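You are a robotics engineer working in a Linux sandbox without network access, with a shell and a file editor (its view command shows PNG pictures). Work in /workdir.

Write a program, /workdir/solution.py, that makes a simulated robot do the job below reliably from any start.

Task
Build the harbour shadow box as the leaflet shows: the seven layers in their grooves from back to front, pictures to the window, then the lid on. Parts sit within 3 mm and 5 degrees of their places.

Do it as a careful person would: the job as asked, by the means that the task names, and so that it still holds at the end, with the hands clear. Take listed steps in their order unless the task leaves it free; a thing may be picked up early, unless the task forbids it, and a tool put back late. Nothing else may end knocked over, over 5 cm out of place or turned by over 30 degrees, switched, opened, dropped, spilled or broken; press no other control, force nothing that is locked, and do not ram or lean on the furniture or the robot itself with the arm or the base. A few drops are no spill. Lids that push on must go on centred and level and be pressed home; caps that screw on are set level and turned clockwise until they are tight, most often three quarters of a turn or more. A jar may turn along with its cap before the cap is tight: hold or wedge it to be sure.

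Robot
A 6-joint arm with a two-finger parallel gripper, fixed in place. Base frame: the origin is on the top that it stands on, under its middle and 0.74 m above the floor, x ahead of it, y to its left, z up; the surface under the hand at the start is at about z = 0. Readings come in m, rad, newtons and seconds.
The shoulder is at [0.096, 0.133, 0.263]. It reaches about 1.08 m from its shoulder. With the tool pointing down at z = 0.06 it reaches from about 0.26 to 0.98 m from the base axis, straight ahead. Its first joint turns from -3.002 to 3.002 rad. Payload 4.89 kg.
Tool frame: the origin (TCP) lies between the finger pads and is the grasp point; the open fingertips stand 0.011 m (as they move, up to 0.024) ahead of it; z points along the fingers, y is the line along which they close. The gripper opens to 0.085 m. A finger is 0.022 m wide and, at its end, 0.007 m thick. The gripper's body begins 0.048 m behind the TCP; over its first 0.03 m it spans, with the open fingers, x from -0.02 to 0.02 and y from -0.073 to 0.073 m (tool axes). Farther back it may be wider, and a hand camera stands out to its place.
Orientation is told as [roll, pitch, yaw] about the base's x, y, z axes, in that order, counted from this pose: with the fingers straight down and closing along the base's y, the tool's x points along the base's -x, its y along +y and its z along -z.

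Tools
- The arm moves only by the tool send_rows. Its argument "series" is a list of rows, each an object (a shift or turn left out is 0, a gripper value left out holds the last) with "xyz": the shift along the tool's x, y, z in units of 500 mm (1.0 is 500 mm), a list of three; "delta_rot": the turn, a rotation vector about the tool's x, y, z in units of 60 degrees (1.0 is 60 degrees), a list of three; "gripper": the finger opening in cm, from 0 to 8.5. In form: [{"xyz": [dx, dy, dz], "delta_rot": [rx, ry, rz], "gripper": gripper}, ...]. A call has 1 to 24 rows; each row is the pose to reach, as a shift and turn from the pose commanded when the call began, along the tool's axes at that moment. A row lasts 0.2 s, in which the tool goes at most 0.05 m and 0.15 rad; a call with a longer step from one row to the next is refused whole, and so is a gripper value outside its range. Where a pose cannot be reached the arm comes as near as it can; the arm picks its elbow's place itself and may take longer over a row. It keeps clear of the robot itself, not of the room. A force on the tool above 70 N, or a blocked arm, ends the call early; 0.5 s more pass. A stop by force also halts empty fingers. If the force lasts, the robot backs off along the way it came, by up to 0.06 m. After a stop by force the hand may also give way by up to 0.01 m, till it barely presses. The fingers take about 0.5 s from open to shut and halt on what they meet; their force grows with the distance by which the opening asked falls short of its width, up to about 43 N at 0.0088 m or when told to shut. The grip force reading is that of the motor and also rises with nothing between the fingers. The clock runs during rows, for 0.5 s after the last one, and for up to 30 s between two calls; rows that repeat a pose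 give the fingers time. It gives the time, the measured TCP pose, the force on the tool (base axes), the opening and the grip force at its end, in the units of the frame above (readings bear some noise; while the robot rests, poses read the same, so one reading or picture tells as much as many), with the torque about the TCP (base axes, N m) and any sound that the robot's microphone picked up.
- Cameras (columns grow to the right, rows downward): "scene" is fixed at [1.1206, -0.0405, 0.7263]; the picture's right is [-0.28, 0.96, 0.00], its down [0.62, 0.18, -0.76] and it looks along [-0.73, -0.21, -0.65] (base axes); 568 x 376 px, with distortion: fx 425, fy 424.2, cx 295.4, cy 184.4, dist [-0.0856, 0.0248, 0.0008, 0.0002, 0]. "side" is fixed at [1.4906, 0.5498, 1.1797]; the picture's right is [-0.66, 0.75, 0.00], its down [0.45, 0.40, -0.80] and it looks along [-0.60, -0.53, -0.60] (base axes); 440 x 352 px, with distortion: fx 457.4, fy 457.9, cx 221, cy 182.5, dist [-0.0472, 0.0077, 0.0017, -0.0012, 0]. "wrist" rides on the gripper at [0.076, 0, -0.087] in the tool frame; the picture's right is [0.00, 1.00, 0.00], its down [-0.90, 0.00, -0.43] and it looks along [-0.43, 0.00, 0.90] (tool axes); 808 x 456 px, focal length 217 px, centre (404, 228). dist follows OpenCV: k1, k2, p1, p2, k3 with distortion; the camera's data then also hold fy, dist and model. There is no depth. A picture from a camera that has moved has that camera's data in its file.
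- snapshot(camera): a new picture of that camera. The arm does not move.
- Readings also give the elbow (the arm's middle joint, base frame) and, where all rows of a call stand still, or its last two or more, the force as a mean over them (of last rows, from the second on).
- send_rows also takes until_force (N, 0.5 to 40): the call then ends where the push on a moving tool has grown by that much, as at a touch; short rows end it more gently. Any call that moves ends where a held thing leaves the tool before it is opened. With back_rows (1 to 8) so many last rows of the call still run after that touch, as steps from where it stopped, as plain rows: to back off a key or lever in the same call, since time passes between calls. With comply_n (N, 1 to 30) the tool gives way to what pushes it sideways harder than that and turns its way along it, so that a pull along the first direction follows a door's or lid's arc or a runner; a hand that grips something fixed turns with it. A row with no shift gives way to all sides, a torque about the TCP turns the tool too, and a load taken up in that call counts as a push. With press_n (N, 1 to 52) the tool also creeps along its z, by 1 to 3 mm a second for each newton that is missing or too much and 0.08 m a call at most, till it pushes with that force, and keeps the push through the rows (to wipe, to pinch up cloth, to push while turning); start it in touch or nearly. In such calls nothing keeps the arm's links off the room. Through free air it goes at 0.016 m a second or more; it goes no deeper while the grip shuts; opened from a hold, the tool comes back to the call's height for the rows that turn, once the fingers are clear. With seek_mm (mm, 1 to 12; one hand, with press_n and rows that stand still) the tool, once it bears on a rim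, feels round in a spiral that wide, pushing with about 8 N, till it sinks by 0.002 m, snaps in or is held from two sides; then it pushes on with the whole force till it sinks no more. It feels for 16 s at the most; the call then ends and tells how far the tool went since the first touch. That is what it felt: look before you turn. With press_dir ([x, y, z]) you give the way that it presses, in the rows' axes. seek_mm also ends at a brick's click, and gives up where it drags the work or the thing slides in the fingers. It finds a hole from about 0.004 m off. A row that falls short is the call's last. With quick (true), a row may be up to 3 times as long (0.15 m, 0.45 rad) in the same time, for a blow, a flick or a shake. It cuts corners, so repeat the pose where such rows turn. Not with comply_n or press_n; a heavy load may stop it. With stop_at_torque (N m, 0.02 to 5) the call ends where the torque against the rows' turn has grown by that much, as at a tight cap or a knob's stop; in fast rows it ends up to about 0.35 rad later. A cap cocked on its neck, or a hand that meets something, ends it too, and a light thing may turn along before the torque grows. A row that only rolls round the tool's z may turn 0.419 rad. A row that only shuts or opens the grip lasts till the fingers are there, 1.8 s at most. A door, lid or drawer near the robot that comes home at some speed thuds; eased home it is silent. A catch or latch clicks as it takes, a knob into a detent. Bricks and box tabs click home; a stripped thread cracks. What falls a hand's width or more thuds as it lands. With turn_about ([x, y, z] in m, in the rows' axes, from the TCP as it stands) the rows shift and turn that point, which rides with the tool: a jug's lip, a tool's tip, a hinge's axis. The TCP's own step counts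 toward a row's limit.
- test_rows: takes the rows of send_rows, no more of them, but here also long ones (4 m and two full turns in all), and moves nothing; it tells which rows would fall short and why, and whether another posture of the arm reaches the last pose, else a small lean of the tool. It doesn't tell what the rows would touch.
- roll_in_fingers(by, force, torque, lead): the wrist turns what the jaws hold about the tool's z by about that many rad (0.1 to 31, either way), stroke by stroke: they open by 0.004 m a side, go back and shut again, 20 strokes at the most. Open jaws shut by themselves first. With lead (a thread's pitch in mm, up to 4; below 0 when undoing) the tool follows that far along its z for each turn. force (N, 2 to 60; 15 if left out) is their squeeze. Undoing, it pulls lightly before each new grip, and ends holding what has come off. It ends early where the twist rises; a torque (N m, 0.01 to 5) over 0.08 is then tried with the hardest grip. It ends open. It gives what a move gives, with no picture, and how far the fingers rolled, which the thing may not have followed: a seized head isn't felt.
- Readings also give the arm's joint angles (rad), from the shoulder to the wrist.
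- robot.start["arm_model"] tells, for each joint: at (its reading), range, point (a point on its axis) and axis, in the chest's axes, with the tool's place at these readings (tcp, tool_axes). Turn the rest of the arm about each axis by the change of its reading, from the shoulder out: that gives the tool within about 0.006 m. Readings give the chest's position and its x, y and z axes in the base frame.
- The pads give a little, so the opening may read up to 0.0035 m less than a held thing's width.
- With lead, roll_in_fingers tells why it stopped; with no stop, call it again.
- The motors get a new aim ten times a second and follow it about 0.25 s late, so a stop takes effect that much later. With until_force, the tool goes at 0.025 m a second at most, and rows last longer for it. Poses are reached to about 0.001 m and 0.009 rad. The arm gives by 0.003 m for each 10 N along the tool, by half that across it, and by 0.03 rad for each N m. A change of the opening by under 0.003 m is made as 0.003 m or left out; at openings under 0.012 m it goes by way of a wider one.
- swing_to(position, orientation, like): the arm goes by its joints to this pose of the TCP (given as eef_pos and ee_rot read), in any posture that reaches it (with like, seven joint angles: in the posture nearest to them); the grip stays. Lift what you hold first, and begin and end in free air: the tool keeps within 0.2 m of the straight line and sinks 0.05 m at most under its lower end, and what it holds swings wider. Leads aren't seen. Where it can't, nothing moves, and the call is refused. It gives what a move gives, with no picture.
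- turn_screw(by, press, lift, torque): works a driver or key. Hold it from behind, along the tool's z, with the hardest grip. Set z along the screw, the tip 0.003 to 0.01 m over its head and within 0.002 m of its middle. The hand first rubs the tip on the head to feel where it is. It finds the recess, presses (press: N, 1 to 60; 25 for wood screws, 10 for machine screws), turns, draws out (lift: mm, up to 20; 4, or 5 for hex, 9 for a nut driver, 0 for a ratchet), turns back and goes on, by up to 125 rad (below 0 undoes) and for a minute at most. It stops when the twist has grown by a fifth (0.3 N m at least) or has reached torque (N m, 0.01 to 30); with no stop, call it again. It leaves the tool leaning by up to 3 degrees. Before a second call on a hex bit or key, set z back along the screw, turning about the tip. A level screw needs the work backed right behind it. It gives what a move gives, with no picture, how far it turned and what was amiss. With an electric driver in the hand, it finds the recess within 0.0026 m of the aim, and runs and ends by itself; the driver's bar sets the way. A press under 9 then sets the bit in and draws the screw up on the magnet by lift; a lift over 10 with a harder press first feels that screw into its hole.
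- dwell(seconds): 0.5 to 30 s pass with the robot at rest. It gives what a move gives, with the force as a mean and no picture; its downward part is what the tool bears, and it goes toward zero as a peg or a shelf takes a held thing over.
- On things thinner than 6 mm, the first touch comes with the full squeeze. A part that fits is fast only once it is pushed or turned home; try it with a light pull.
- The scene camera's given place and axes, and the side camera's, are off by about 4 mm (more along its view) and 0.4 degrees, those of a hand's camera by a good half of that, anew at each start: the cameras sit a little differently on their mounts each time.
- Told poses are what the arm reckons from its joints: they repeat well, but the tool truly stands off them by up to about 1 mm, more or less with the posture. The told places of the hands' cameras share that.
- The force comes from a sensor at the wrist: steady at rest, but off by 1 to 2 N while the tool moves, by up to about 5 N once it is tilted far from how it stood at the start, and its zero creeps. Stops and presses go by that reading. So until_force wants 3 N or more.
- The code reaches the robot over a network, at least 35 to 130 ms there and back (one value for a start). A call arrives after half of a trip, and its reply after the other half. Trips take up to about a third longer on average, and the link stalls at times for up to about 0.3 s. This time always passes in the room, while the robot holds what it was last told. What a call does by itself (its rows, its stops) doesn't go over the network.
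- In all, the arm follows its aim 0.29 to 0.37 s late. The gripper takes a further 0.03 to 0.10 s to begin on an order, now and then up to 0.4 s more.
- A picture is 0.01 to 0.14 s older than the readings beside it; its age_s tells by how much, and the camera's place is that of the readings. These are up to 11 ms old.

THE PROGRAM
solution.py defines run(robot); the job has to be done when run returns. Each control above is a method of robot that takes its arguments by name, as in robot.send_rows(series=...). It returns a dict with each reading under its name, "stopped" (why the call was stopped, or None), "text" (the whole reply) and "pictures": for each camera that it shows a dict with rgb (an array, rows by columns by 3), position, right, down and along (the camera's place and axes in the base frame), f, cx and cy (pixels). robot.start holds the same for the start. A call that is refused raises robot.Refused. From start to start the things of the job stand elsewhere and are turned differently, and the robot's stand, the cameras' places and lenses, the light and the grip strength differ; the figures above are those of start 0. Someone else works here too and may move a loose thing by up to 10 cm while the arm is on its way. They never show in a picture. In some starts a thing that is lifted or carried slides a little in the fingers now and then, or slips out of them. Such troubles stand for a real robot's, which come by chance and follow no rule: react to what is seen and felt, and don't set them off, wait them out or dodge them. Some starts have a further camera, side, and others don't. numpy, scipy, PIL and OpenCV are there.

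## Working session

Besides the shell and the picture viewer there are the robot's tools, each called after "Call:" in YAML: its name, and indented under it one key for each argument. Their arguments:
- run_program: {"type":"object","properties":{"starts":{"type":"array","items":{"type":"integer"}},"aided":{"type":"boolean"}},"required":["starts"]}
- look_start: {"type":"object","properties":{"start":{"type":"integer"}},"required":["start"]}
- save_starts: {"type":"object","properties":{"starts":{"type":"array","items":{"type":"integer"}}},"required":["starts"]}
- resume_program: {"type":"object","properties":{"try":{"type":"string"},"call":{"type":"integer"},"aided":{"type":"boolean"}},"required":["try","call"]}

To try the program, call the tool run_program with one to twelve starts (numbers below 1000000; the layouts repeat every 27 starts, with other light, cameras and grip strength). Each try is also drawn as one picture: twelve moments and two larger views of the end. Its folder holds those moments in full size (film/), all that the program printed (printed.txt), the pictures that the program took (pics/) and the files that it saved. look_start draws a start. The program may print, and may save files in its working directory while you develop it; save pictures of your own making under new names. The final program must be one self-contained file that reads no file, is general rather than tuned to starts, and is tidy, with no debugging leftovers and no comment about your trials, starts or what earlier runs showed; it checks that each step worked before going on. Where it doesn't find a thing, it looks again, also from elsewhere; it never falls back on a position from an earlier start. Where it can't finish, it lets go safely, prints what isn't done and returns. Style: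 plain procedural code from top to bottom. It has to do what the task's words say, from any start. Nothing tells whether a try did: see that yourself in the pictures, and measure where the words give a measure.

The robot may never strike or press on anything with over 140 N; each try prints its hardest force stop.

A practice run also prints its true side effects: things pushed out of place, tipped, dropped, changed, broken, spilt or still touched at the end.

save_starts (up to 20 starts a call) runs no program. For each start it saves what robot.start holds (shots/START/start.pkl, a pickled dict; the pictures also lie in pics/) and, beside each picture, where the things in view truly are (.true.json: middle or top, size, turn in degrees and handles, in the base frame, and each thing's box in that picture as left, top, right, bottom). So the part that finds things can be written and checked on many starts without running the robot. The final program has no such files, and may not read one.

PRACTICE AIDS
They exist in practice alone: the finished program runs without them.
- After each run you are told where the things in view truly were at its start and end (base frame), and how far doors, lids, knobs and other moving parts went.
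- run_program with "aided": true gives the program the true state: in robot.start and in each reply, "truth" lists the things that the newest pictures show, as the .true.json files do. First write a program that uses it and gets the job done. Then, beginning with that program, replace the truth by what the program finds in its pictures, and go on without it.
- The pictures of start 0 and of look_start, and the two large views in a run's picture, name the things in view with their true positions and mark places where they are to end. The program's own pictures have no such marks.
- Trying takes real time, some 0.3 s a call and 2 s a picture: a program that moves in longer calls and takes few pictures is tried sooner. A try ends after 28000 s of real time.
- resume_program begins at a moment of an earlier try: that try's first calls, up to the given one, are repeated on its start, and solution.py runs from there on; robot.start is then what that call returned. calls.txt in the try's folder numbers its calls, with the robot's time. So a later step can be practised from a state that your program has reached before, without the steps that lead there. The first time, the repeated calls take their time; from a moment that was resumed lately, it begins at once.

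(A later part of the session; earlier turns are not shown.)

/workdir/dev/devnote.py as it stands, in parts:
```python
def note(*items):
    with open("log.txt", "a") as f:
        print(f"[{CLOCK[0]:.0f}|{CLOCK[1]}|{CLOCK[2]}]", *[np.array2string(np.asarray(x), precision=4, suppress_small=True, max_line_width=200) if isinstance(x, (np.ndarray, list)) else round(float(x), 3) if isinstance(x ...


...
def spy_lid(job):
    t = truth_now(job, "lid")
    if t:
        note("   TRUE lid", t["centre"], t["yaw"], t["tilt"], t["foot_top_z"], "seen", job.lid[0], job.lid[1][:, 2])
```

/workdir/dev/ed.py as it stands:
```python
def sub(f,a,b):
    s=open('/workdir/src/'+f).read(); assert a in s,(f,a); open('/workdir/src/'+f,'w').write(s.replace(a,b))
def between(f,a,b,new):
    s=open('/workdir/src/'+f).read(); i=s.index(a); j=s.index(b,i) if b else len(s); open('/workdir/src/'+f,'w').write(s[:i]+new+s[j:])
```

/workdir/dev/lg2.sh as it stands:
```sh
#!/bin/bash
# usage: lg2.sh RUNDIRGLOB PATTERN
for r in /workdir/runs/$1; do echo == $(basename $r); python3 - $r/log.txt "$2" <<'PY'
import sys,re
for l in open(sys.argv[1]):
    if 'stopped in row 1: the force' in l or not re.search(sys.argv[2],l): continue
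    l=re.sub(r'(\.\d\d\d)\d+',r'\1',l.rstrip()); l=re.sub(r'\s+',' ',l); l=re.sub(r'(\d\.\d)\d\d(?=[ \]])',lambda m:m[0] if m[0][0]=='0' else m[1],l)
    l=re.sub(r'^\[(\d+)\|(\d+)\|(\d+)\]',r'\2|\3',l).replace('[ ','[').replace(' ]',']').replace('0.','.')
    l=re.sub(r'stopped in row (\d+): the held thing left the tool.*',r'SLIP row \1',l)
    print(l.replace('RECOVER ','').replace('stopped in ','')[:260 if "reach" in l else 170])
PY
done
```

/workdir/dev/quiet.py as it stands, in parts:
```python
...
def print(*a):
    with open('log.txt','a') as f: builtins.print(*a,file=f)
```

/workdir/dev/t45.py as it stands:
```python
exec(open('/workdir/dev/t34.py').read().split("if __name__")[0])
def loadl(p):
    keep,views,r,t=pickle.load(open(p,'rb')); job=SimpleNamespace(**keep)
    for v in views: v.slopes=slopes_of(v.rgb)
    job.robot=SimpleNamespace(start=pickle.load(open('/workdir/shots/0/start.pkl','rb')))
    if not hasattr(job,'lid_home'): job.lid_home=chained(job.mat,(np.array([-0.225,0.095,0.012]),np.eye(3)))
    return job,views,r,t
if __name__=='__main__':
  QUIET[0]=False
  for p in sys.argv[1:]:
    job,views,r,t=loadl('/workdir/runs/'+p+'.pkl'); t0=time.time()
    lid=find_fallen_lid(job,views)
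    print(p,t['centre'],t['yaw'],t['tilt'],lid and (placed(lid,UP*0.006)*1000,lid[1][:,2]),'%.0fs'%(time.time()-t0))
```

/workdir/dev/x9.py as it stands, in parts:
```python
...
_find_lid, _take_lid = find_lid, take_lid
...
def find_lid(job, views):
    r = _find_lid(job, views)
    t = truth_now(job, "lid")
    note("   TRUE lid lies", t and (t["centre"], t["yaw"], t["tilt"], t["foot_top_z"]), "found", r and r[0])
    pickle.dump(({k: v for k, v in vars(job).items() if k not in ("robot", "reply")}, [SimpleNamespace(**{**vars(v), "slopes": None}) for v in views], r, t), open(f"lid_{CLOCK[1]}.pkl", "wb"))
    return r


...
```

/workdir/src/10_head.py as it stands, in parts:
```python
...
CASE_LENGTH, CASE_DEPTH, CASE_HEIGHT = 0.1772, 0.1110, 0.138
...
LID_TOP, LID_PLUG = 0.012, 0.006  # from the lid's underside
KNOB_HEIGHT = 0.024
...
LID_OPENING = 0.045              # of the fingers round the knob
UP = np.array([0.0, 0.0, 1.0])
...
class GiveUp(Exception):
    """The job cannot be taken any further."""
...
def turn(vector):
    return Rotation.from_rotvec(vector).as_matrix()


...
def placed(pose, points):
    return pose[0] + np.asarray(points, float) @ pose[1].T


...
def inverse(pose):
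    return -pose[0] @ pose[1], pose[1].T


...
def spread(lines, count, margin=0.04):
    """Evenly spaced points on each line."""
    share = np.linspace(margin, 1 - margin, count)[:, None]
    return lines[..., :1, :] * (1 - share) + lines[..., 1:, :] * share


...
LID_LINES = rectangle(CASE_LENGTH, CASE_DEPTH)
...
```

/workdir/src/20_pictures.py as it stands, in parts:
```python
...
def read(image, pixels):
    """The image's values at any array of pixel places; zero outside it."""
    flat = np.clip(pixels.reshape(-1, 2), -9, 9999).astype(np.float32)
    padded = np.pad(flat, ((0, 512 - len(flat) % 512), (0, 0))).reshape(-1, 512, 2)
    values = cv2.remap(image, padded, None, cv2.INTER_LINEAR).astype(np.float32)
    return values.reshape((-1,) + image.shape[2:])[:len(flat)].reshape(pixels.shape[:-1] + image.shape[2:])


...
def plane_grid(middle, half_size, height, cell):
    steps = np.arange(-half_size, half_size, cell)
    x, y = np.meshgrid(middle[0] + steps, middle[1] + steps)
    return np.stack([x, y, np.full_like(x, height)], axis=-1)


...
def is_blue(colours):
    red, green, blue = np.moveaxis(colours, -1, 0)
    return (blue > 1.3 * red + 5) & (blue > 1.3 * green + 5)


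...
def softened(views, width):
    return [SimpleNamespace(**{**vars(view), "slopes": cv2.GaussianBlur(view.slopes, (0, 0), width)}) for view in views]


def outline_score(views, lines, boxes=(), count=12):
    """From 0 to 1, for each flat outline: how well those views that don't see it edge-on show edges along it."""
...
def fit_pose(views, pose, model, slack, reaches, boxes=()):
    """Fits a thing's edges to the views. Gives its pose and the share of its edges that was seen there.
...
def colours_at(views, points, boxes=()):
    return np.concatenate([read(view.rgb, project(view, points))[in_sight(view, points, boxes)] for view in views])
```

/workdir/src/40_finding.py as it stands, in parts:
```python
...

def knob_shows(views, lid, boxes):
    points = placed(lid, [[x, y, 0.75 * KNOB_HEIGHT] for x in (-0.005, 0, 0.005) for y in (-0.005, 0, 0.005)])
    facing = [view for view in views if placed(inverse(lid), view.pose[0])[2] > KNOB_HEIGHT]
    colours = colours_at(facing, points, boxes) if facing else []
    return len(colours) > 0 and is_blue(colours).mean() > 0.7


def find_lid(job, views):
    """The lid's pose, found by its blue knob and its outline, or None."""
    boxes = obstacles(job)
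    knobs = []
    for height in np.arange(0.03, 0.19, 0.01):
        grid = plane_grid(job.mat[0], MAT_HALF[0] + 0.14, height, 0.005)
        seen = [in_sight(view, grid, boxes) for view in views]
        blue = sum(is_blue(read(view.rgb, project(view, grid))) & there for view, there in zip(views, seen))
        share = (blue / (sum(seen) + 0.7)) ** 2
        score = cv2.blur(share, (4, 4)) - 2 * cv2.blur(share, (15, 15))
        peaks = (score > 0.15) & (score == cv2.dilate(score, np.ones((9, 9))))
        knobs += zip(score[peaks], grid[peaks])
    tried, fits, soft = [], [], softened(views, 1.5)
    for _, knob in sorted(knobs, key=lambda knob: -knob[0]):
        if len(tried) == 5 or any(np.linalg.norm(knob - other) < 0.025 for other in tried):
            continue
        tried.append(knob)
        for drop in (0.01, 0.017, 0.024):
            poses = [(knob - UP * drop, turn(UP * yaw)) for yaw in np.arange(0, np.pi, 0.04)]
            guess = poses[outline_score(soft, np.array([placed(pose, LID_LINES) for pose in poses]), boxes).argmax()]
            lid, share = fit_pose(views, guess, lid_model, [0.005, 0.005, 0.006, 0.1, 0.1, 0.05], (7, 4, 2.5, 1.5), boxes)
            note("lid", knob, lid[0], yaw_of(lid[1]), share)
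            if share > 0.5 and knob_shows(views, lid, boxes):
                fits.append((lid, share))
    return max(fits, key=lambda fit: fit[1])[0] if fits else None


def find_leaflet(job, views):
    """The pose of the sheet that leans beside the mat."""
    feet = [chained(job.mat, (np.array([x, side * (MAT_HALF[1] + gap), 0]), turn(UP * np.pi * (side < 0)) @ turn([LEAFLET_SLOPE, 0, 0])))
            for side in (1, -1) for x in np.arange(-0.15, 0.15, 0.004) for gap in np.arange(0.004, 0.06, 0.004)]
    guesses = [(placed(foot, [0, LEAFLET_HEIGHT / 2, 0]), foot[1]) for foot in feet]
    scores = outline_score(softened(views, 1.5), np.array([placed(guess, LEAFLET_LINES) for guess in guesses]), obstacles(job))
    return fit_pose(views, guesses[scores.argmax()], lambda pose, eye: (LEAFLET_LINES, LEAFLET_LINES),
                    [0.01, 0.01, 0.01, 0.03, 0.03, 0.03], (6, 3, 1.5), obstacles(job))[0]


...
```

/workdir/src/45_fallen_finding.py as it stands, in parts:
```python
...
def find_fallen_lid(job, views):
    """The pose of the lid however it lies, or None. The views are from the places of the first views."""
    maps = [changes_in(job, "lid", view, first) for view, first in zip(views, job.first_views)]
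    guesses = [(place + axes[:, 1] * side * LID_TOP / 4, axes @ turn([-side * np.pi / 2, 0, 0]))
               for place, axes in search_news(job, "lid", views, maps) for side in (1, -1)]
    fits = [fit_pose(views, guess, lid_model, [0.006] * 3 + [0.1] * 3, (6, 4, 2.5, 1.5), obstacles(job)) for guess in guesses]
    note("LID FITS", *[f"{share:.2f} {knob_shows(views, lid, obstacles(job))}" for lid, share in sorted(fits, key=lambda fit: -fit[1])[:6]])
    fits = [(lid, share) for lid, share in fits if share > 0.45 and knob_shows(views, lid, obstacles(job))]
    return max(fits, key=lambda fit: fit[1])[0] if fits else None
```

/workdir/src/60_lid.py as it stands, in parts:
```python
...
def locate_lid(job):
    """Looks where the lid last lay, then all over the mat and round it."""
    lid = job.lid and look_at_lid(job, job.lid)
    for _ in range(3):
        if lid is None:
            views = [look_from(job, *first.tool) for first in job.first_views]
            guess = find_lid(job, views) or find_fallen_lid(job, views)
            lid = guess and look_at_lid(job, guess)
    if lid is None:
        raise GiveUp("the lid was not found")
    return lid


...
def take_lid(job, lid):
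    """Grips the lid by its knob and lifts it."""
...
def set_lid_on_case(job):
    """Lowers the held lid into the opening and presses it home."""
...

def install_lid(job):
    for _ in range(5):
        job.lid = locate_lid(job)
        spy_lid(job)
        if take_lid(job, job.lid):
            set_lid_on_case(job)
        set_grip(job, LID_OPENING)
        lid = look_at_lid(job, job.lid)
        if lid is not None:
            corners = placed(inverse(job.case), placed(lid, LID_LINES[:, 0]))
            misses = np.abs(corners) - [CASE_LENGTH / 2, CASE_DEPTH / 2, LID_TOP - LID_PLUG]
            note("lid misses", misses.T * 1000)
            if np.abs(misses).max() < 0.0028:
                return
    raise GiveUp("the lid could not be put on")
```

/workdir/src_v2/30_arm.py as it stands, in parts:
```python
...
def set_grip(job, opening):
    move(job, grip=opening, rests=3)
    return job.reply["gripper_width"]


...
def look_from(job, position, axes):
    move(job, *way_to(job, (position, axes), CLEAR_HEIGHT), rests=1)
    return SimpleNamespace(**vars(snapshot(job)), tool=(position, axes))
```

```bash
cd /workdir; grep "lid close" runs/0*/log.txt | awk '$NF>0.5 && $NF<0.9' | cut -c1-150;  grep "\] lid \[" runs/03[5-9]*/log.txt | awk '$NF>0.55 && $NF<0.84' | cut -c1-140 | head -40
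```

```text
runs/037_start47/log.txt:[636|337|120] lid close [ 0.254  -0.1904  0.0094] [ 0.0111 -0.0025 -3.1404] 0.62
runs/037_start47/log.txt:[639|341|122] lid close [ 0.254  -0.1899  0.0076] [-0.0033  0.0267  3.1406] 0.609
runs/038_start43/log.txt:[703|406|138] lid close [ 0.2046 -0.1465  0.0306] [-0.0173  0.0251  3.1323] 0.569
runs/038_start49/log.txt:[733|374|134] lid close [ 0.2534 -0.1416  0.0305] [-0.0379  0.4085  3.0978] 0.536
runs/039_start51/log.txt:[729|4|2] lid close [ 0.254  -0.1908  0.0084] [-0.0102  0.0009  0.0007] 0.531
runs/039_start51/log.txt:[754|27|14] lid close [ 0.8966 -0.2315  0.0157] [ 0.1505 -0.0909 -0.0059] 0.76
runs/039_start51/log.txt:[766|41|17] lid close [ 0.8974 -0.2307  0.0104] [0.1538 0.1926 0.0078] 0.676
runs/039_start51/log.txt:[768|45|19] lid close [ 0.8978 -0.2309  0.0119] [0.1524 0.164  0.0063] 0.669
runs/039_start51/log.txt:[1079|290|113] lid close [ 0.4756 -0.2549  0.1467] [ 0.001  -0.0114 -3.1404] 0.89
runs/039_start51/log.txt:[1158|353|137] lid close [ 0.4799 -0.255   0.1464] [-0.0139 -0.0027 -0.0003] 0.574
runs/039_start51/log.txt:[1218|409|159] lid close [ 0.4789 -0.2549  0.1465] [ 0.0076 -0.0106 -3.14  ] 0.515
runs/035_start30/log.txt:[51|36|18] lid [ 0.9   -0.235  0.03 ] [ 0.8996 -0.2348  0.0145] 0.036 0.582
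runs/035_start30/log.txt:[51|36|18] lid [ 0.9   -0.235  0.03 ] [ 0.8994 -0.2348  0.0144] 0.038 0.591
runs/035_start30/log.txt:[51|36|18] lid [ 0.9   -0.235  0.03 ] [ 0.8968 -0.2356  0.0185] 0.02 0.569
runs/035_start35/log.txt:[46|36|18] lid [ 0.905  -0.2375  0.03  ] [ 0.9043 -0.2244  0.0054] -3.137 0.589
runs/035_start38/log.txt:[51|36|18] lid [ 0.94 -0.19  0.07] [ 0.9417 -0.1899  0.0718] 0.079 0.559
runs/035_start38/log.txt:[51|36|18] lid [ 0.94 -0.19  0.07] [ 0.9455 -0.1965  0.0677] 0.191 0.655
runs/036_start43/log.txt:[558|335|115] lid [ 0.43 -0.18  0.14] [ 0.4302 -0.1806  0.1341] 0.002 0.566
runs/036_start46/log.txt:[50|37|19] lid [ 0.9   -0.235  0.03 ] [ 0.8936 -0.2368  0.0261] -0.042 0.601
runs/036_start46/log.txt:[50|37|19] lid [ 0.9   -0.235  0.03 ] [ 0.9009 -0.2301  0.0071] 0.003 0.598
runs/037_start47/log.txt:[658|359|131] lid [ 0.41  -0.235  0.18 ] [ 0.41   -0.2365  0.1622] 0.002 0.793
runs/037_start49/log.txt:[122|90|45] lid [ 0.9    -0.1875  0.03  ] [ 0.8966 -0.1823  0.014 ] 3.138 0.567
runs/037_start49/log.txt:[122|90|45] lid [ 0.9    -0.1875  0.03  ] [ 0.8975 -0.1809  0.0115] 0.015 0.577
runs/037_start50/log.txt:[680|366|133] lid [ 0.445  -0.1425  0.18  ] [ 0.4449 -0.1452  0.1615] -3.139 0.825
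runs/037_start50/log.txt:[680|366|133] lid [ 0.445  -0.1425  0.18  ] [ 0.4449 -0.1453  0.1614] 0.003 0.817
runs/038_start43/log.txt:[46|36|18] lid [ 0.85  -0.185  0.03 ] [ 0.8468 -0.1854  0.0181] 0.004 0.599
runs/038_start43/log.txt:[46|36|18] lid [ 0.85  -0.185  0.03 ] [ 0.8485 -0.1835  0.0119] 0.035 0.597
runs/038_start43/log.txt:[46|36|18] lid [ 0.85  -0.185  0.03 ] [ 0.8489 -0.1829  0.0137] 0.039 0.617
runs/038_start46/log.txt:[49|36|18] lid [ 0.9   -0.235  0.03 ] [ 0.8969 -0.2344  0.021 ] 0.013 0.572
runs/038_start49/log.txt:[754|392|143] lid [ 0.9075 -0.19    0.03  ] [ 0.8985 -0.2074  0.0123] 0.048 0.683
runs/038_start51/log.txt:[746|390|143] lid [ 0.905 -0.24   0.03 ] [ 0.8956 -0.2354  0.0177] 0.002 0.657
runs/039_start51/log.txt:[749|22|11] lid [ 0.905 -0.24   0.03 ] [ 0.8981 -0.2338  0.0151] 0.046 0.662
runs/039_start51/log.txt:[1178|371|146] lid [ 0.405 -0.235  0.18 ] [ 0.4031 -0.2352  0.1595] 3.14 0.785
runs/039_start51/log.txt:[1237|427|168] lid [ 0.42 -0.24  0.18] [ 0.4159 -0.2412  0.1604] 3.135 0.799
runs/039_start51/log.txt:[1237|427|168] lid [ 0.42 -0.24  0.18] [ 0.416  -0.2416  0.1586] -0.003 0.837
runs/039_start51/log.txt:[1296|483|190] lid [ 0.45  -0.245  0.18 ] [ 0.4467 -0.2468  0.1632] 3.124 0.813
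```

```bash
cd /workdir; cat > /tmp/e.py <<'EOF'
exec(open('/workdir/dev/ed.py').read())
between('40_finding.py','def knob_shows','def find_lid','''def looks_like_lid(views, lid, boxes):
    """Whether the views show a blue knob on a face that isn't blue."""
    facing = [view for view in views if placed(inverse(lid), view.pose[0])[2] > KNOB_HEIGHT]
    if not facing:
        return False
    knob = plane_grid((0, 0), 0.005, 0.75 * KNOB_HEIGHT, 0.003).reshape(-1, 3)
    face = spread(0.8 * LID_LINES, 10).reshape(-1, 3)
    on_knob, on_face = (is_blue(colours_at(facing, placed(lid, points), boxes)) for points in (knob, face))
    return on_knob.sum() > 0.7 * len(on_knob) and on_face.sum() < 0.1 * len(on_face)


''')
for f in ('40_finding.py','45_fallen_finding.py','60_lid.py'): sub(f,'knob_shows','looks_like_lid')
sub('40_finding.py','if share > 0.5 and looks_like_lid','if share > 0.6 and looks_like_lid')
sub('45_fallen_finding.py','if share > 0.45 and looks_like_lid','if share > 0.6 and looks_like_lid')
sub('60_lid.py','if share > 0.45 and looks_like_lid','if share > 0.65 and looks_like_lid')
between('60_lid.py','def install_lid',None,'''def lid_is_on(job):
    corners = placed(inverse(job.case), placed(job.lid, LID_LINES[:, 0]))
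    misses = np.abs(corners) - [CASE_LENGTH / 2, CASE_DEPTH / 2, LID_TOP - LID_PLUG]
    note("lid misses", misses.T * 1000)
    return np.abs(misses).max() < 0.0028


def install_lid(job):
    """Takes the lid from wherever it is, as often as it takes to get it on."""
    job.lid = locate_lid(job)
    for _ in range(6):
        spy_lid(job)
        if take_lid(job, job.lid):
            set_lid_on_case(job)
        set_grip(job, LID_OPENING)
        job.lid = locate_lid(job)
        if lid_is_on(job):
            return
    raise GiveUp("the lid could not be put on")
''')
EOF
python3 /tmp/e.py; cat > dev/t47.py <<'EOF'
exec(open('/workdir/dev/t45.py').read().split("if __name__=='__main__':\n  Q")[0])
for p in sorted(glob.glob('/workdir/runs/03[89]*/lid_*.pkl')):
    job,views,r,t=loadl(p); lid=find_lid(job,views)
    print(p[14:],t['centre'],t['tilt'],lid and placed(lid,UP*0.006)*1000)
EOF
python3 dev/t47.py; sed -i 's/^N_LAYERS, P_LID = .*/N_LAYERS, P_LID = 3, 0.3/' dev/x8.py; dev/build.sh dev/x8.py
```

```text
038_start43/lid_386.pkl [0.205, -0.15, 0.027] 0 [ 204.57 -148.77   26.12]
038_start43/lid_425.pkl [0.206, -0.176, 0.027] 0 [ 205.18 -175.52   26.55]
038_start43/lid_465.pkl [0.242, -0.273, 0.043] 0 [ 242.21 -271.94   42.09]
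038_start49/lid_393.pkl [0.301, -0.167, 0.028] 1 [ 300.37 -166.22   27.56]
038_start51/lid_391.pkl [0.338, -0.231, 0.094] 64 None
038_start51/lid_410.pkl [0.338, -0.231, 0.094] 64 None
038_start51/lid_429.pkl [0.338, -0.231, 0.094] 64 None
039_start51/lid_129.pkl [0.298, -0.215, 0.028] 1 [ 296.83 -215.23   28.38]
039_start51/lid_185.pkl [0.333, -0.235, 0.088] 54 None
039_start51/lid_23.pkl [0.338, -0.231, 0.094] 64 [ 897.59 -234.69   20.97]
039_start51/lid_246.pkl [0.333, -0.218, 0.088] 54 None
039_start51/lid_309.pkl [0.334, -0.222, 0.089] 56 None
039_start51/lid_372.pkl [0.403, -0.235, 0.165] 0 [ 403.19 -235.47  164.29]
039_start51/lid_428.pkl [0.416, -0.241, 0.165] 0 [ 415.96 -241.84  165.55]
039_start51/lid_484.pkl [0.448, -0.247, 0.165] 0 [ 447.92 -246.99  164.2 ]
039_start51/lid_64.pkl [0.338, -0.231, 0.094] 64 None
1738 solution.py
```

```bash
cd /workdir; cat > /tmp/e.py <<'EOF'
exec(open('/workdir/dev/ed.py').read())
F='40_finding.py'
sub(F,'''def find_lid(job, views):
    """The lid's pose, found by its blue knob and its outline, or None."""
''','''def find_lid(job, views, guesses=()):
    """The lid's pose, or None. Besides any guesses it tries level poses under whatever could be its blue knob."""
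''')
between(F,'    tried, fits, soft = [], [], softened','def find_leaflet','''    tried, guesses, soft = [], list(guesses), softened(views, 1.5)
    for _, knob in sorted(knobs, key=lambda knob: -knob[0]):
        if len(tried) < 5 and all(np.linalg.norm(knob - other) > 0.025 for other in tried):
            tried.append(knob)
            for drop in (0.01, 0.017, 0.024):
                poses = [(knob - UP * drop, turn(UP * yaw)) for yaw in np.arange(0, np.pi, 0.04)]
                guesses.append(poses[outline_score(soft, np.array([placed(pose, LID_LINES) for pose in poses]), boxes).argmax()])
    fits = [fit_pose(views, guess, lid_model, [0.006] * 3 + [0.1] * 3, (7, 4, 2.5, 1.5), boxes) for guess in guesses]
    fits = [(lid, share) for lid, share in fits if share > 0.6 and looks_like_lid(views, lid, boxes)]
    note("LID FITS", *[f"{lid[0][0]:.3f} {share:.2f};" for lid, share in sorted(fits, key=lambda fit: -fit[1])[:6]])
    return max(fits, key=lambda fit: fit[1])[0] if fits else None


''')
sub(F,'''    face = spread(0.8 * LID_LINES, 10).reshape(-1, 3)
''','''    face = spread(np.vstack([0.45 * LID_LINES, 0.7 * LID_LINES]), 10).reshape(-1, 3)
''')
between('45_fallen_finding.py','    fits = [fit_pose(views, guess, lid_model',None,'''    return find_lid(job, views, guesses)
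''')
between('60_lid.py','            views = [look_from(job, *first.tool)','            lid = guess and','''            guess = find_fallen_lid(job, [look_from(job, *first.tool) for first in job.first_views])
''')
s=open('/workdir/dev/x8.py').read().replace('def find_lid(job, views):','def find_lid(job, views, guesses=()):').replace('_find_lid(job, views)','_find_lid(job, views, guesses)'); open('/workdir/dev/x8.py','w').write(s)
s=open('/workdir/dev/x9.py').read().replace('def find_lid(job, views):','def find_lid(job, views, guesses=()):').replace('_find_lid(job, views)','_find_lid(job, views, guesses)'); open('/workdir/dev/x9.py','w').write(s)
EOF
python3 /tmp/e.py; python3 dev/t45.py 039_start51/lid_{23,129,185,372} 038_start43/lid_386 & python3 dev/t45.py 039_start51/lid_{64,246,484} 038_start49/lid_393 > /tmp/o2; wait; cat /tmp/o2; dev/build.sh dev/x8.py
```

```text
    LID FITS 0.342 0.93; 0.898 0.66;
039_start51/lid_23 [0.338, -0.231, 0.094] 170.0 64 (array([ 336.91, -231.15,   92.48]), array([-0.88,  0.16,  0.45])) 12s
    LID FITS 0.297 1.00; 0.297 1.00; 0.297 1.00; 0.297 1.00;
039_start51/lid_129 [0.298, -0.215, 0.028] -180.0 1 (array([ 296.82, -215.25,   28.34]), array([-0.01,  0.01,  1.  ])) 11s
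    LID FITS 0.336 0.96;
039_start51/lid_185 [0.333, -0.235, 0.088] -180.0 54 (array([ 331.05, -235.48,   85.15]), array([-0.81, -0.  ,  0.59])) 11s
    LID FITS 0.403 0.86; 0.403 0.86; 0.403 0.78;
039_start51/lid_372 [0.403, -0.235, 0.165] -180.0 0 (array([ 403.19, -235.47,  164.29]), array([0.01, 0.01, 1.  ])) 11s
    LID FITS 0.205 0.97; 0.205 0.97; 0.205 0.96;
038_start43/lid_386 [0.205, -0.15, 0.027] 180.0 0 (array([ 204.57, -148.77,   26.12]), array([-0.01,  0.02,  1.  ])) 11s
    LID FITS 0.342 0.91;
039_start51/lid_64 [0.338, -0.231, 0.094] 170.0 64 (array([ 336.86, -231.34,   92.48]), array([-0.88,  0.16,  0.45])) 11s
    LID FITS 0.336 0.97;
039_start51/lid_246 [0.333, -0.218, 0.088] 180.0 54 (array([ 331.34, -217.81,   85.47]), array([-0.81,  0.  ,  0.59])) 11s
    LID FITS 0.448 0.87; 0.448 0.87; 0.448 0.86; 0.448 0.86; 0.447 0.81;
039_start51/lid_484 [0.448, -0.247, 0.165] 179.0 0 (array([ 448.04, -247.25,  163.87]), array([0.02, 0.01, 1.  ])) 11s
    LID FITS 0.300 0.99; 0.301 0.99; 0.300 0.99; 0.300 0.99; 0.300 0.99;
038_start49/lid_393 [0.301, -0.167, 0.028] 178.0 1 (array([ 300.36, -166.23,   27.54]), array([-0.02,  0.01,  1.  ])) 11s
1732 solution.py
```

```bash
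cd /workdir; sed -i 's/if share > 0.6 and looks_like_lid/if share > 0.7 and looks_like_lid/' src/40_finding.py; sed -i 's/if share > 0.65 and looks_like_lid/if share > 0.7 and looks_like_lid/' src/60_lid.py; dev/build.sh dev/x8.py
```

```text
1732 solution.py
```

Call:
run_program:
  starts: [45,52,53,54,55,56]
  aided: true

```text
start 45: the program ran to its end; ended at 146 s after 86 calls; force stops 0; side effects: none; picture: runs/040_start45/film.png
truly, at the start (base frame, m): sun layer middle [0.204, -0.376, 0.066], turned -180.0 degrees; cloud layer middle [0.654, -0.211, 0.066], turned -180.0 degrees; cliff layer middle [0.654, -0.371, 0.066], turned -180.0 degrees; boat layer middle [0.204, -0.251, 0.066], turned -180.0 degrees; whale layer middle [0.654, -0.131, 0.066], turned -180.0 degrees; surf layer middle [0.204, -0.314, 0.066], turned -180.0 degrees; kelp layer middle [0.654, -0.291, 0.066], turned -180.0 degrees; shadow box lid middle [0.204, -0.15, 0.027], turned -180.0 degrees
truly, at the end (base frame, m): sun layer middle [0.43, -0.224, 0.082], turned -165.0 degrees; cloud layer middle [0.654, -0.211, 0.066], turned -180.0 degrees; cliff layer middle [0.654, -0.371, 0.066], turned -180.0 degrees; boat layer middle [0.204, -0.251, 0.066], turned -180.0 degrees; whale layer middle [0.654, -0.131, 0.066], turned -180.0 degrees; surf layer middle [0.204, -0.314, 0.066], turned -180.0 degrees; kelp layer middle [0.654, -0.291, 0.066], turned -180.0 degrees; shadow box lid middle [0.204, -0.15, 0.027], turned -180.0 degrees; shadow box case middle [0.429, -0.205, 0.078], turned -180.0 degrees; shadow box leaflet middle [0.436, -0.518, 0.133], turned 179.0 degrees; shadow box project board middle [0.429, -0.245, 0.013], turned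 -180.0 degrees
Stopped: the sun layer lies where the hand cannot get at it. Not done: sun, cloud, cliff, boat, whale, surf, kelp, lid.

start 52: the program ran to its end; ended at 791 s after 426 calls; force stops 0; side effects: none; picture: runs/040_start52/film.png
truly, at the start (base frame, m): sun layer middle [0.255, -0.426, 0.066], turned -180.0 degrees; cloud layer middle [0.705, -0.261, 0.066], turned -180.0 degrees; cliff layer middle [0.705, -0.421, 0.066], turned -180.0 degrees; boat layer middle [0.255, -0.301, 0.066], turned -180.0 degrees; whale layer middle [0.705, -0.181, 0.066], turned 180.0 degrees; surf layer middle [0.255, -0.364, 0.066], turned -180.0 degrees; kelp layer middle [0.705, -0.341, 0.066], turned -180.0 degrees; shadow box lid middle [0.255, -0.2, 0.027], turned -180.0 degrees; shadow box case middle [0.48, -0.255, 0.078], turned -180.0 degrees; shadow box project board middle [0.48, -0.295, 0.013], turned -180.0 degrees; shadow box leaflet middle [0.535, -0.569, 0.133], turned 179.0 degrees
truly, at the end (base frame, m): sun layer middle [0.48, -0.294, 0.082], turned 180.0 degrees; cloud layer middle [0.481, -0.281, 0.082], turned 180.0 degrees; cliff layer middle [0.481, -0.268, 0.082], turned 180.0 degrees; boat layer middle [0.48, -0.255, 0.082], turned 180.0 degrees; whale layer middle [0.48, -0.242, 0.082], turned 180.0 degrees; surf layer middle [0.481, -0.229, 0.082], turned 180.0 degrees; kelp layer middle [0.481, -0.216, 0.082], turned 180.0 degrees; shadow box lid middle [0.48, -0.255, 0.159], turned -180.0 degrees; shadow box case middle [0.48, -0.255, 0.078], turned 180.0 degrees; shadow box project board middle [0.48, -0.295, 0.013], turned 180.0 degrees; shadow box leaflet middle [0.535, -0.569, 0.133], turned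 179.0 degrees
The shadow box is built.

start 53: the program ran to its end; ended at 638 s after 360 calls; force stops 0; side effects: none; picture: runs/040_start53/film.png
truly, at the start (base frame, m): sun layer middle [0.254, -0.426, 0.066], turned -180.0 degrees; cloud layer middle [0.704, -0.261, 0.066], turned -180.0 degrees; cliff layer middle [0.704, -0.421, 0.066], turned -180.0 degrees; boat layer middle [0.254, -0.301, 0.066], turned -180.0 degrees; whale layer middle [0.704, -0.181, 0.066], turned -180.0 degrees; surf layer middle [0.254, -0.364, 0.066], turned -180.0 degrees; kelp layer middle [0.704, -0.341, 0.066], turned -180.0 degrees; shadow box lid middle [0.254, -0.2, 0.027], turned -180.0 degrees; shadow box leaflet middle [0.463, -0.571, 0.133], turned -179.0 degrees; shadow box case middle [0.479, -0.255, 0.078], turned -180.0 degrees; shadow box project board middle [0.479, -0.295, 0.013], turned -180.0 degrees
truly, at the end (base frame, m): sun layer middle [0.479, -0.294, 0.082], turned -180.0 degrees; cloud layer middle [0.48, -0.28, 0.082], turned -180.0 degrees; cliff layer middle [0.48, -0.267, 0.082], turned -180.0 degrees; boat layer middle [0.479, -0.254, 0.082], turned -180.0 degrees; whale layer middle [0.48, -0.241, 0.082], turned -180.0 degrees; surf layer middle [0.479, -0.228, 0.082], turned -180.0 degrees; kelp layer middle [0.48, -0.215, 0.082], turned -180.0 degrees; shadow box lid middle [0.479, -0.255, 0.159], turned -180.0 degrees; shadow box case middle [0.479, -0.254, 0.078], turned -180.0 degrees; shadow box project board middle [0.479, -0.295, 0.013], turned -180.0 degrees; shadow box leaflet middle [0.463, -0.571, 0.133], turned -179.0 degrees
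The shadow box is built.

start 54: the program ran to its end; ended at 1145 s after 558 calls; force stops 0; side effects: none; picture: runs/040_start54/film.png
truly, at the start (base frame, m): sun layer middle [0.254, -0.426, 0.066], turned -180.0 degrees; cloud layer middle [0.704, -0.261, 0.066], turned -180.0 degrees; cliff layer middle [0.704, -0.421, 0.066], turned -180.0 degrees; boat layer middle [0.254, -0.301, 0.066], turned -180.0 degrees; whale layer middle [0.704, -0.181, 0.066], turned -180.0 degrees; surf layer middle [0.254, -0.364, 0.066], turned -180.0 degrees; kelp layer middle [0.704, -0.341, 0.066], turned -180.0 degrees; shadow box lid middle [0.254, -0.2, 0.027], turned -180.0 degrees; shadow box case middle [0.479, -0.255, 0.078], turned -180.0 degrees; shadow box leaflet middle [0.527, -0.571, 0.133], turned 179.0 degrees; shadow box project board middle [0.479, -0.295, 0.013], turned -180.0 degrees
truly, at the end (base frame, m): sun layer middle [0.479, -0.294, 0.082], turned -180.0 degrees; cloud layer middle [0.479, -0.28, 0.082], turned -180.0 degrees; cliff layer middle [0.479, -0.267, 0.082], turned -180.0 degrees; boat layer middle [0.479, -0.255, 0.082], turned -180.0 degrees; whale layer middle [0.48, -0.242, 0.082], turned -180.0 degrees; surf layer middle [0.479, -0.229, 0.082], turned -180.0 degrees; kelp layer middle [0.479, -0.216, 0.082], turned -180.0 degrees; shadow box lid middle [0.48, -0.255, 0.159], turned -180.0 degrees; shadow box case middle [0.479, -0.255, 0.078], turned -180.0 degrees; shadow box project board middle [0.479, -0.295, 0.013], turned -180.0 degrees; shadow box leaflet middle [0.527, -0.571, 0.133], turned 179.0 degrees
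The shadow box is built.

start 55: the program ran to its end; ended at 245 s after 166 calls; force stops 0; side effects: none; picture: runs/040_start55/film.png
truly, at the start (base frame, m): sun layer middle [0.255, -0.426, 0.066], turned -180.0 degrees; cloud layer middle [0.705, -0.261, 0.066], turned -180.0 degrees; cliff layer middle [0.705, -0.421, 0.066], turned -180.0 degrees; boat layer middle [0.255, -0.301, 0.066], turned -180.0 degrees; whale layer middle [0.705, -0.181, 0.066], turned 180.0 degrees; surf layer middle [0.255, -0.364, 0.066], turned -180.0 degrees; kelp layer middle [0.705, -0.341, 0.066], turned -180.0 degrees; shadow box lid middle [0.255, -0.2, 0.027], turned -180.0 degrees; shadow box case middle [0.48, -0.255, 0.078], turned -180.0 degrees; shadow box project board middle [0.48, -0.295, 0.013], turned -180.0 degrees
truly, at the end (base frame, m): sun layer middle [0.253, -0.393, 0.07], turned 180.0 degrees; cloud layer middle [0.705, -0.261, 0.066], turned -180.0 degrees; cliff layer middle [0.705, -0.421, 0.066], turned -180.0 degrees; boat layer middle [0.255, -0.301, 0.066], turned -180.0 degrees; whale layer middle [0.705, -0.182, 0.066], turned -180.0 degrees; surf layer middle [0.255, -0.36, 0.066], turned -180.0 degrees; kelp layer middle [0.705, -0.341, 0.066], turned -180.0 degrees; shadow box lid middle [0.255, -0.2, 0.027], turned -180.0 degrees; shadow box leaflet middle [0.461, -0.565, 0.133], turned -180.0 degrees; shadow box case middle [0.48, -0.255, 0.078], turned -180.0 degrees; shadow box project board middle [0.48, -0.295, 0.013], turned -180.0 degrees
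Stopped: the sun layer lies where the hand cannot get at it. Not done: sun, cloud, cliff, boat, whale, surf, kelp, lid.

start 56: the program ran to its end; ended at 834 s after 449 calls; force stops 0; side effects: none; picture: runs/040_start56/film.png
truly, at the start (base frame, m): sun layer middle [0.205, -0.376, 0.066], turned -180.0 degrees; cloud layer middle [0.655, -0.211, 0.066], turned -180.0 degrees; cliff layer middle [0.655, -0.371, 0.066], turned -180.0 degrees; boat layer middle [0.205, -0.251, 0.066], turned -180.0 degrees; whale layer middle [0.655, -0.131, 0.066], turned 180.0 degrees; surf layer middle [0.205, -0.314, 0.066], turned -180.0 degrees; kelp layer middle [0.655, -0.291, 0.066], turned -180.0 degrees; shadow box lid middle [0.205, -0.15, 0.027], turned -180.0 degrees; shadow box case middle [0.43, -0.205, 0.078], turned -180.0 degrees; shadow box project board middle [0.43, -0.245, 0.013], turned -180.0 degrees; shadow box leaflet middle [0.446, -0.527, 0.133], turned 180.0 degrees
truly, at the end (base frame, m): sun layer middle [0.43, -0.244, 0.082], turned 180.0 degrees; cloud layer middle [0.429, -0.231, 0.082], turned 180.0 degrees; cliff layer middle [0.43, -0.218, 0.082], turned 180.0 degrees; boat layer middle [0.43, -0.205, 0.082], turned 180.0 degrees; whale layer middle [0.43, -0.192, 0.082], turned 180.0 degrees; surf layer middle [0.43, -0.179, 0.082], turned 180.0 degrees; kelp layer middle [0.43, -0.166, 0.082], turned 180.0 degrees; shadow box lid middle [0.431, -0.205, 0.159], turned 180.0 degrees; shadow box case middle [0.43, -0.205, 0.078], turned 180.0 degrees; shadow box project board middle [0.43, -0.245, 0.013], turned 180.0 degrees; shadow box leaflet middle [0.446, -0.527, 0.133], turned 180.0 degrees
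The shadow box is built.
```

```bash
cd /workdir; dev/lg2.sh '040_start45' 'FALLEN n|TRUE f|STOP|RECOVER|TEST|Error|seated|lowered'; dev/lg2.sh '040_start55' 'FALLEN n|TRUE f|STOP|RECOVER|TEST|Error|seated|lowered';  dev/lg2.sh '040_start5[2346]' 'PLAN|TRUE f|left the tool|Error|lid lies'
```

```text
== 040_start45
52|24 STOP [.428 -.223 .262] [-.004 .002 .264] [-.6 .3 1.] .0 .0 row 0: SELF DROP the held thing left the tool
52|24 lowered slip [.428 -.223 .262] [-.6 .3 1.] [-.05 -.09 .01]
83|39 FALLEN near [.427 -.224 .081] [.270 -.962 -.004] [.011 .007 -.999] .888 [.240 .018 .002 .]
85|41 TRUE found sun [.43 -.224 .082] -165.0 90 [.025 .139] off [2.0 .464 -.491] n,u [-.999 -.999]
== 040_start55
46|21 STOP [.255 -.426 .237] [-.004 .002 .002] [.1 .4 -.3] .0 .0 row 1: SELF DROP the held thing left the tool
77|36 FALLEN near [.255 -.391 .078] [.005 .773 -.633] [-.004 .633 .773] .705 [.480 .15 -.000 .]
79|38 TRUE found sun [.255 -.393 .07] -18.0 125 [.023 .117] off [-.196 3.8 -7.2] n,u [.997 .997]
80|38 grip 365 70 4 2.5 [4.2 11.6] [.063 . -.048] [-.866 . -.5] [-.863 -.243 -.441] -.303 .95
83|38 at grasp touch 18.2 [2.4 1.4 1.]
113|51 FALLEN near [.253 -.391 .078] [-.005 .773 -.634] [.002 .634 .773] .682 [.491 .15 -.001 .]
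115|53 TRUE found sun [.253 -.393 .07] 18.0 125 [.023 .118] off [-.155 4.0 -7.2] n,u [.997 .997]
116|53 TEST 23 would fall short: row 6, 7, 8, 9, 10, 11, 12 (row 6: the arm would meet the robot's body; short by .011 m and .157 rad; another
117|53 TEST 23 would fall short: row 6, 7, 8, 9, 10, 11, 12 (row 6: the arm would meet the robot's body; short by .011 m and .157 rad; another
118|53 TEST 23 would fall short: row 6, 7, 8, 9, 10, 11, 12 (row 6: the arm would meet the robot's body; short by .011 m and .157 rad; another
119|53 TEST 23 would fall short: row 6, 7, 8, 9, 10, 11, 12 (row 6: the arm would meet the robot's body; short by .011 m and .157 rad; another
120|53 TEST 23 would fall short: row 6, 7, 8, 9, 10, 11, 12 (row 6: the arm would meet the robot's body; short by .011 m and .157 rad; another
121|53 TEST 23 would fall short: row 6, 7, 8, 9, 10, 11, 12, 20 (row 6: the arm would meet the robot's body; short by .011 m and .157 rad; anot
122|53 TEST 23 would fall short: row 6, 7, 8, 9, 10, 11, 12 (row 6: the arm would meet the robot's body; short by .011 m and .157 rad; another
123|53 TEST 23 would fall short: row 6, 7, 8, 9, 10, 11, 12, 15, 16, 17, 20, 21 (row 6: the arm would meet the robot's body; short by .011 m and
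124|53 TEST 23 would fall short: row 6, 7, 8, 9, 10, 11, 12 (row 6: the arm would meet the robot's body; short by .011 m and .157 rad; another
125|53 TEST 23 would fall short: row 6, 7, 8, 9, 10, 11, 12 (row 6: the arm would meet the robot's body; short by .011 m and .157 rad; another
126|53 TEST 23 would fall short: row 6, 7, 8, 9, 10, 11, 12 (row 6: the arm would meet the robot's body; short by .012 m and .175 rad; another
127|53 TEST 23 would fall short: row 6, 7, 8, 9, 10, 11, 12 (row 6: the arm would meet the robot's body; short by .012 m and .175 rad; another
128|53 TEST 23 would fall short: row 6, 7, 8, 9, 10, 11, 12 (row 6: the arm would meet the robot's body; short by .012 m and .175 rad; another
129|53 TEST 23 would fall short: row 6, 7, 8, 9, 10, 11, 12 (row 6: the arm would meet the robot's body; short by .012 m and .175 rad; another
130|53 TEST 23 would fall short: row 6, 7, 8, 9, 10, 11, 12 (row 6: the arm would meet the robot's body; short by .012 m and .175 rad; another
131|53 TEST 23 would fall short: row 6, 7, 8, 9, 10, 11, 12, 20 (row 6: the arm would meet the robot's body; short by .012 m and .175 rad; anot
132|53 TEST 23 would fall short: row 6, 7, 8, 9, 10, 11, 12 (row 6: the arm would meet the robot's body; short by .012 m and .175 rad; another
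133|53 TEST 23 would fall short: row 6, 7, 8, 9, 10, 11, 12, 15, 16, 17, 20, 21 (row 6: the arm would meet the robot's body; short by .012 m and
134|53 TEST 23 would fall short: row 6, 7, 8, 9, 10, 11, 12 (row 6: the arm would meet the robot's body; short by .012 m and .175 rad; another
135|53 TEST 23 would fall short: row 6, 7, 8, 9, 10, 11, 12 (row 6: the arm would meet the robot's body; short by .012 m and .175 rad; another
136|53 TEST 23 would fall short: row 6, 7, 8, 9, 10, 11, 12 (row 6: the arm would meet the robot's body; short by .01 m and .14 rad; another po
137|53 TEST 23 would fall short: row 6, 7, 8, 9, 10, 11, 12 (row 6: the arm would meet the robot's body; short by .01 m and .14 rad; another po
138|53 TEST 23 would fall short: row 6, 7, 8, 9, 10, 11, 12 (row 6: the arm would meet the robot's body; short by .01 m and .14 rad; another po
139|53 TEST 23 would fall short: row 6, 7, 8, 9, 10, 11, 12 (row 6: the arm would meet the robot's body; short by .01 m and .14 rad; another po
140|53 TEST 23 would fall short: row 6, 7, 8, 9, 10, 11, 12 (row 6: the arm would meet the robot's body; short by .01 m and .14 rad; another po
141|53 TEST 23 would fall short: row 6, 7, 8, 9, 10, 11, 12, 20 (row 6: the arm would meet the robot's body; short by .01 m and .14 rad; anothe
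142|53 TEST 23 would fall short: row 6, 7, 8, 9, 10, 11, 12 (row 6: the arm would meet the robot's body; short by .01 m and .14 rad; another po
143|53 TEST 23 would fall short: row 6, 7, 8, 9, 10, 11, 12, 15, 16, 17, 20, 21 (row 6: the arm would meet the robot's body; short by .01 m and
144|53 TEST 23 would fall short: row 6, 7, 8, 9, 10, 11, 12 (row 6: the arm would meet the robot's body; short by .01 m and .14 rad; another po
145|53 TEST 23 would fall short: row 6, 7, 8, 9, 10, 11, 12 (row 6: the arm would meet the robot's body; short by .01 m and .14 rad; another po
146|53 TEST 23 would fall short: row 6, 7, 8, 9, 10, 11, 12 (row 6: the arm would meet the robot's body; short by .008 m and .122 rad; another
147|53 TEST 23 would fall short: row 6, 7, 8, 9, 10, 11, 12 (row 6: the arm would meet the robot's body; short by .008 m and .122 rad; another
148|53 TEST 23 would fall short: row 6, 7, 8, 9, 10, 11, 12 (row 6: the arm would meet the robot's body; short by .008 m and .122 rad; another
149|53 TEST 23 would fall short: row 6, 7, 8, 9, 10, 11, 12 (row 6: the arm would meet the robot's body; short by .008 m and .122 rad; another
150|53 TEST 23 would fall short: row 6, 7, 8, 9, 10, 11, 12 (row 6: the arm would meet the robot's body; short by .008 m and .122 rad; another
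151|53 TEST 23 would fall short: row 6, 7, 8, 9, 10, 11, 12, 20 (row 6: the arm would meet the robot's body; short by .008 m and .122 rad; anot
152|53 TEST 23 would fall short: row 6, 7, 8, 9, 10, 11, 12 (row 6: the arm would meet the robot's body; short by .008 m and .122 rad; another
153|53 TEST 23 would fall short: row 6, 7, 8, 9, 10, 11, 12, 15, 16, 17, 20, 21 (row 6: the arm would meet the robot's body; short by .008 m and
154|53 TEST 23 would fall short: row 6, 7, 8, 9, 10, 11, 12 (row 6: the arm would meet the robot's body; short by .008 m and .122 rad; another
155|53 TEST 23 would fall short: row 6, 7, 8, 9, 10, 11, 12 (row 6: the arm would meet the robot's body; short by .008 m and .122 rad; another
156|53 TEST 23 would fall short: row 6, 7, 8, 9, 10, 11, 12 (row 6: the arm would meet the robot's body; short by .009 m and .14 rad; another p
157|53 TEST 23 would fall short: row 6, 7, 8, 9, 10, 11, 12 (row 6: the arm would meet the robot's body; short by .009 m and .14 rad; another p
158|53 TEST 23 would fall short: row 6, 7, 8, 9, 10, 11, 12 (row 6: the arm would meet the robot's body; short by .009 m and .14 rad; another p
159|53 TEST 23 would fall short: row 6, 7, 8, 9, 10, 11, 12 (row 6: the arm would meet the robot's body; short by .009 m and .14 rad; another p
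160|53 TEST 23 would fall short: row 6, 7, 8, 9, 10, 11, 12 (row 6: the arm would meet the robot's body; short by .009 m and .14 rad; another p
161|53 TEST 23 would fall short: row 6, 7, 8, 9, 10, 11, 12, 20 (row 6: the arm would meet the robot's body; short by .009 m and .14 rad; anoth
162|53 TEST 23 would fall short: row 6, 7, 8, 9, 10, 11, 12 (row 6: the arm would meet the robot's body; short by .009 m and .14 rad; another p
163|53 TEST 23 would fall short: row 6, 7, 8, 9, 10, 11, 12, 15, 16, 17, 20, 21 (row 6: the arm would meet the robot's body; short by .009 m and
164|53 TEST 23 would fall short: row 6, 7, 8, 9, 10, 11, 12 (row 6: the arm would meet the robot's body; short by .009 m and .14 rad; another p
165|53 TEST 23 would fall short: row 6, 7, 8, 9, 10, 11, 12 (row 6: the arm would meet the robot's body; short by .009 m and .14 rad; another p
== 040_start52
45|21 PLAN cloud surf sun lid
46|21 STOP [.48 -.255 .294] [.003 . -.785] [-.2 -.1 -.5] .0 .0 row 12: SELF DROP the held thing left the tool
79|38 TRUE found sun [.448 -.251 .148] 148.0 180 [.147 .149] off [-.339 -.565 .467] n,u [1. 1.]
116|46 STOP [.480 -.275 .282] [.003 .003 .257] [.4 .6 .2] .0 .1 row 7: SELF DROP the held thing left the tool
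149|63 TRUE found cloud [.475 -.228 .15] -173.0 172 [.138 .161] off [.641 -1.0 .204] n,u [.999 .999]
253|87 STOP [.339 -.324 .295] [.005 -.002 -.291] [-.1 .1 -.3] .0 .2 row 6: SELF DROP the held thing left the tool
286|104 TRUE found surf [.276 -.302 .025] 179.0 178 [.021 .03] off [-.266 .566 -.035] n,u [.996 .997]
326|119 TRUE found surf [.505 -.221 .148] 147.0 180 [.147 .149] off [.135 -.204 -.494] n,u [1. 1.]
382|132 STOP [.377 -.226 .211] [.005 .445 -.002] [.6 .6 -.4] .0 .1 row 7: SELF DROP the held thing left the tool
406|144 TRUE lid lies ([.301, -.211, .028], 179.0, 1, [.009, .047]) found [.300 -.211 .022]
== 040_start53
45|21 PLAN sun surf whale
46|21 STOP [.354 -.351 .295] [.003 .002 -.325] [-.5 -.8 -.1] .0 .1 row 7: SELF DROP the held thing left the tool
83|40 TRUE found sun [.308 -.381 .066] 17.0 98 [.009 .122] off [.273 -.327 1.8] n,u [1. .999]
176|64 STOP [.48 -.254 .295] [-.005 .002 -.733] [.6 -.5 -.1] .0 .0 row 10: SELF DROP the held thing left the tool
209|81 TRUE found whale [.53 -.284 .148] 152.0 0 [.147 .149] off [-.788 -.103 -.474] n,u [1. 1.]
243|87 STOP [.394 -.293 .296] [.002 .002 -.457] [-.1 -.6 .1] .0 .1 row 8: SELF DROP the held thing left the tool
276|104 TRUE found surf [.326 -.226 .063] 18.0 147 [.021 .106] off [-.492 .253 .170] n,u [.701 .839]
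== 040_start54
45|21 PLAN boat cliff whale
92|36 STOP [.479 -.266 .262] [.002 . .262] [-.1 .4 .3] .0 .0 row 0: SELF DROP the held thing left the tool
129|55 TRUE found cliff [.527 -.396 .01] 172.0 180 [.009 .011] off [-.558 1.0 -.409] n,u [1. 1.]
178|74 TRUE found cliff [.503 -.222 .148] 147.0 180 [.147 .149] off [-.47 .554 -1.1] n,u [1. 1.]
212|80 STOP [.455 -.259 .295] [.005 .003 -1.0] [.8 -.1 -.5] .0 .0 row 11: SELF DROP the held thing left the tool
245|97 TRUE found boat [.275 -.219 .022] 9.0 0 [.021 .023] off [.342 -.323 .152] n,u [.999 1.]
250|97 STOP [.288 -.166 .047] [-.004 .009 .154] [.6 .4 .] .0 3.8 SLIP row 6
282|112 TRUE found boat [.273 -.214 .022] 9.0 0 [.021 .023] off [1.1 -.407 -.092] n,u [1. 1.]
287|112 STOP [.318 -.155 .048] [-.007 .005 .164] [.3 -.1 -.3] .0 34.9 SLIP row 6
319|127 TRUE found boat [.273 -.211 .022] 1.0 0 [.021 .023] off [.219 -.364 .485] n,u [1. 1.]
361|142 TRUE found boat [.503 -.221 .148] -33.0 0 [.147 .149] off [-.019 -.140 -1.0] n,u [1. 1.]
397|148 STOP [.705 -.179 .236] [. -.002 .003] [1.1 . -.8] .0 .1 row 1: SELF DROP the held thing left the tool
430|165 TRUE found whale [.704 -.237 .026] -18.0 0 [.025 .027] off [-.226 -2.1 -.302] n,u [.999 .999]
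471|180 TRUE found whale [.504 -.22 .148] -33.0 0 [.147 .149] off [.607 -.154 -.956] n,u [1. 1.]
== 040_start56
54|26 PLAN cliff kelp surf
102|41 STOP [.431 -.217 .261] [.002 .002 .127] [-.3 . .4] .0 .0 row 1: SELF DROP the held thing left the tool
139|60 TRUE found cliff [.476 -.346 .01] 172.0 180 [.009 .011] off [-1.2 .123 -.680] n,u [1. 1.]
184|77 TRUE found cliff [.457 -.172 .148] 146.0 180 [.147 .149] off [-.604 -.035 -1.2] n,u [1. .999]
265|98 STOP [.431 -.181 .261] [-.002 -.002 .127] [-.3 -.6 -.1] .0 .1 row 1: SELF DROP the held thing left the tool
298|115 TRUE found surf [.431 -.179 .165] -162.0 82 [.078 .253] off [-1.1 -.243 -.747] n,u [.996 .860]
330|121 STOP [.572 -.259 .295] [-.002 -.004 -.387] [-.1 -.4 .1] .0 .1 row 6: SELF DROP the held thing left the tool
363|138 TRUE found kelp [.623 -.209 .02] 176.0 172 [.009 .032] off [-.713 .750 -.361] n,u [.982 .991]
403|153 TRUE found kelp [.455 -.171 .148] 147.0 180 [.147 .149] off [-1.3 -.087 -.930] n,u [1. 1.]
```

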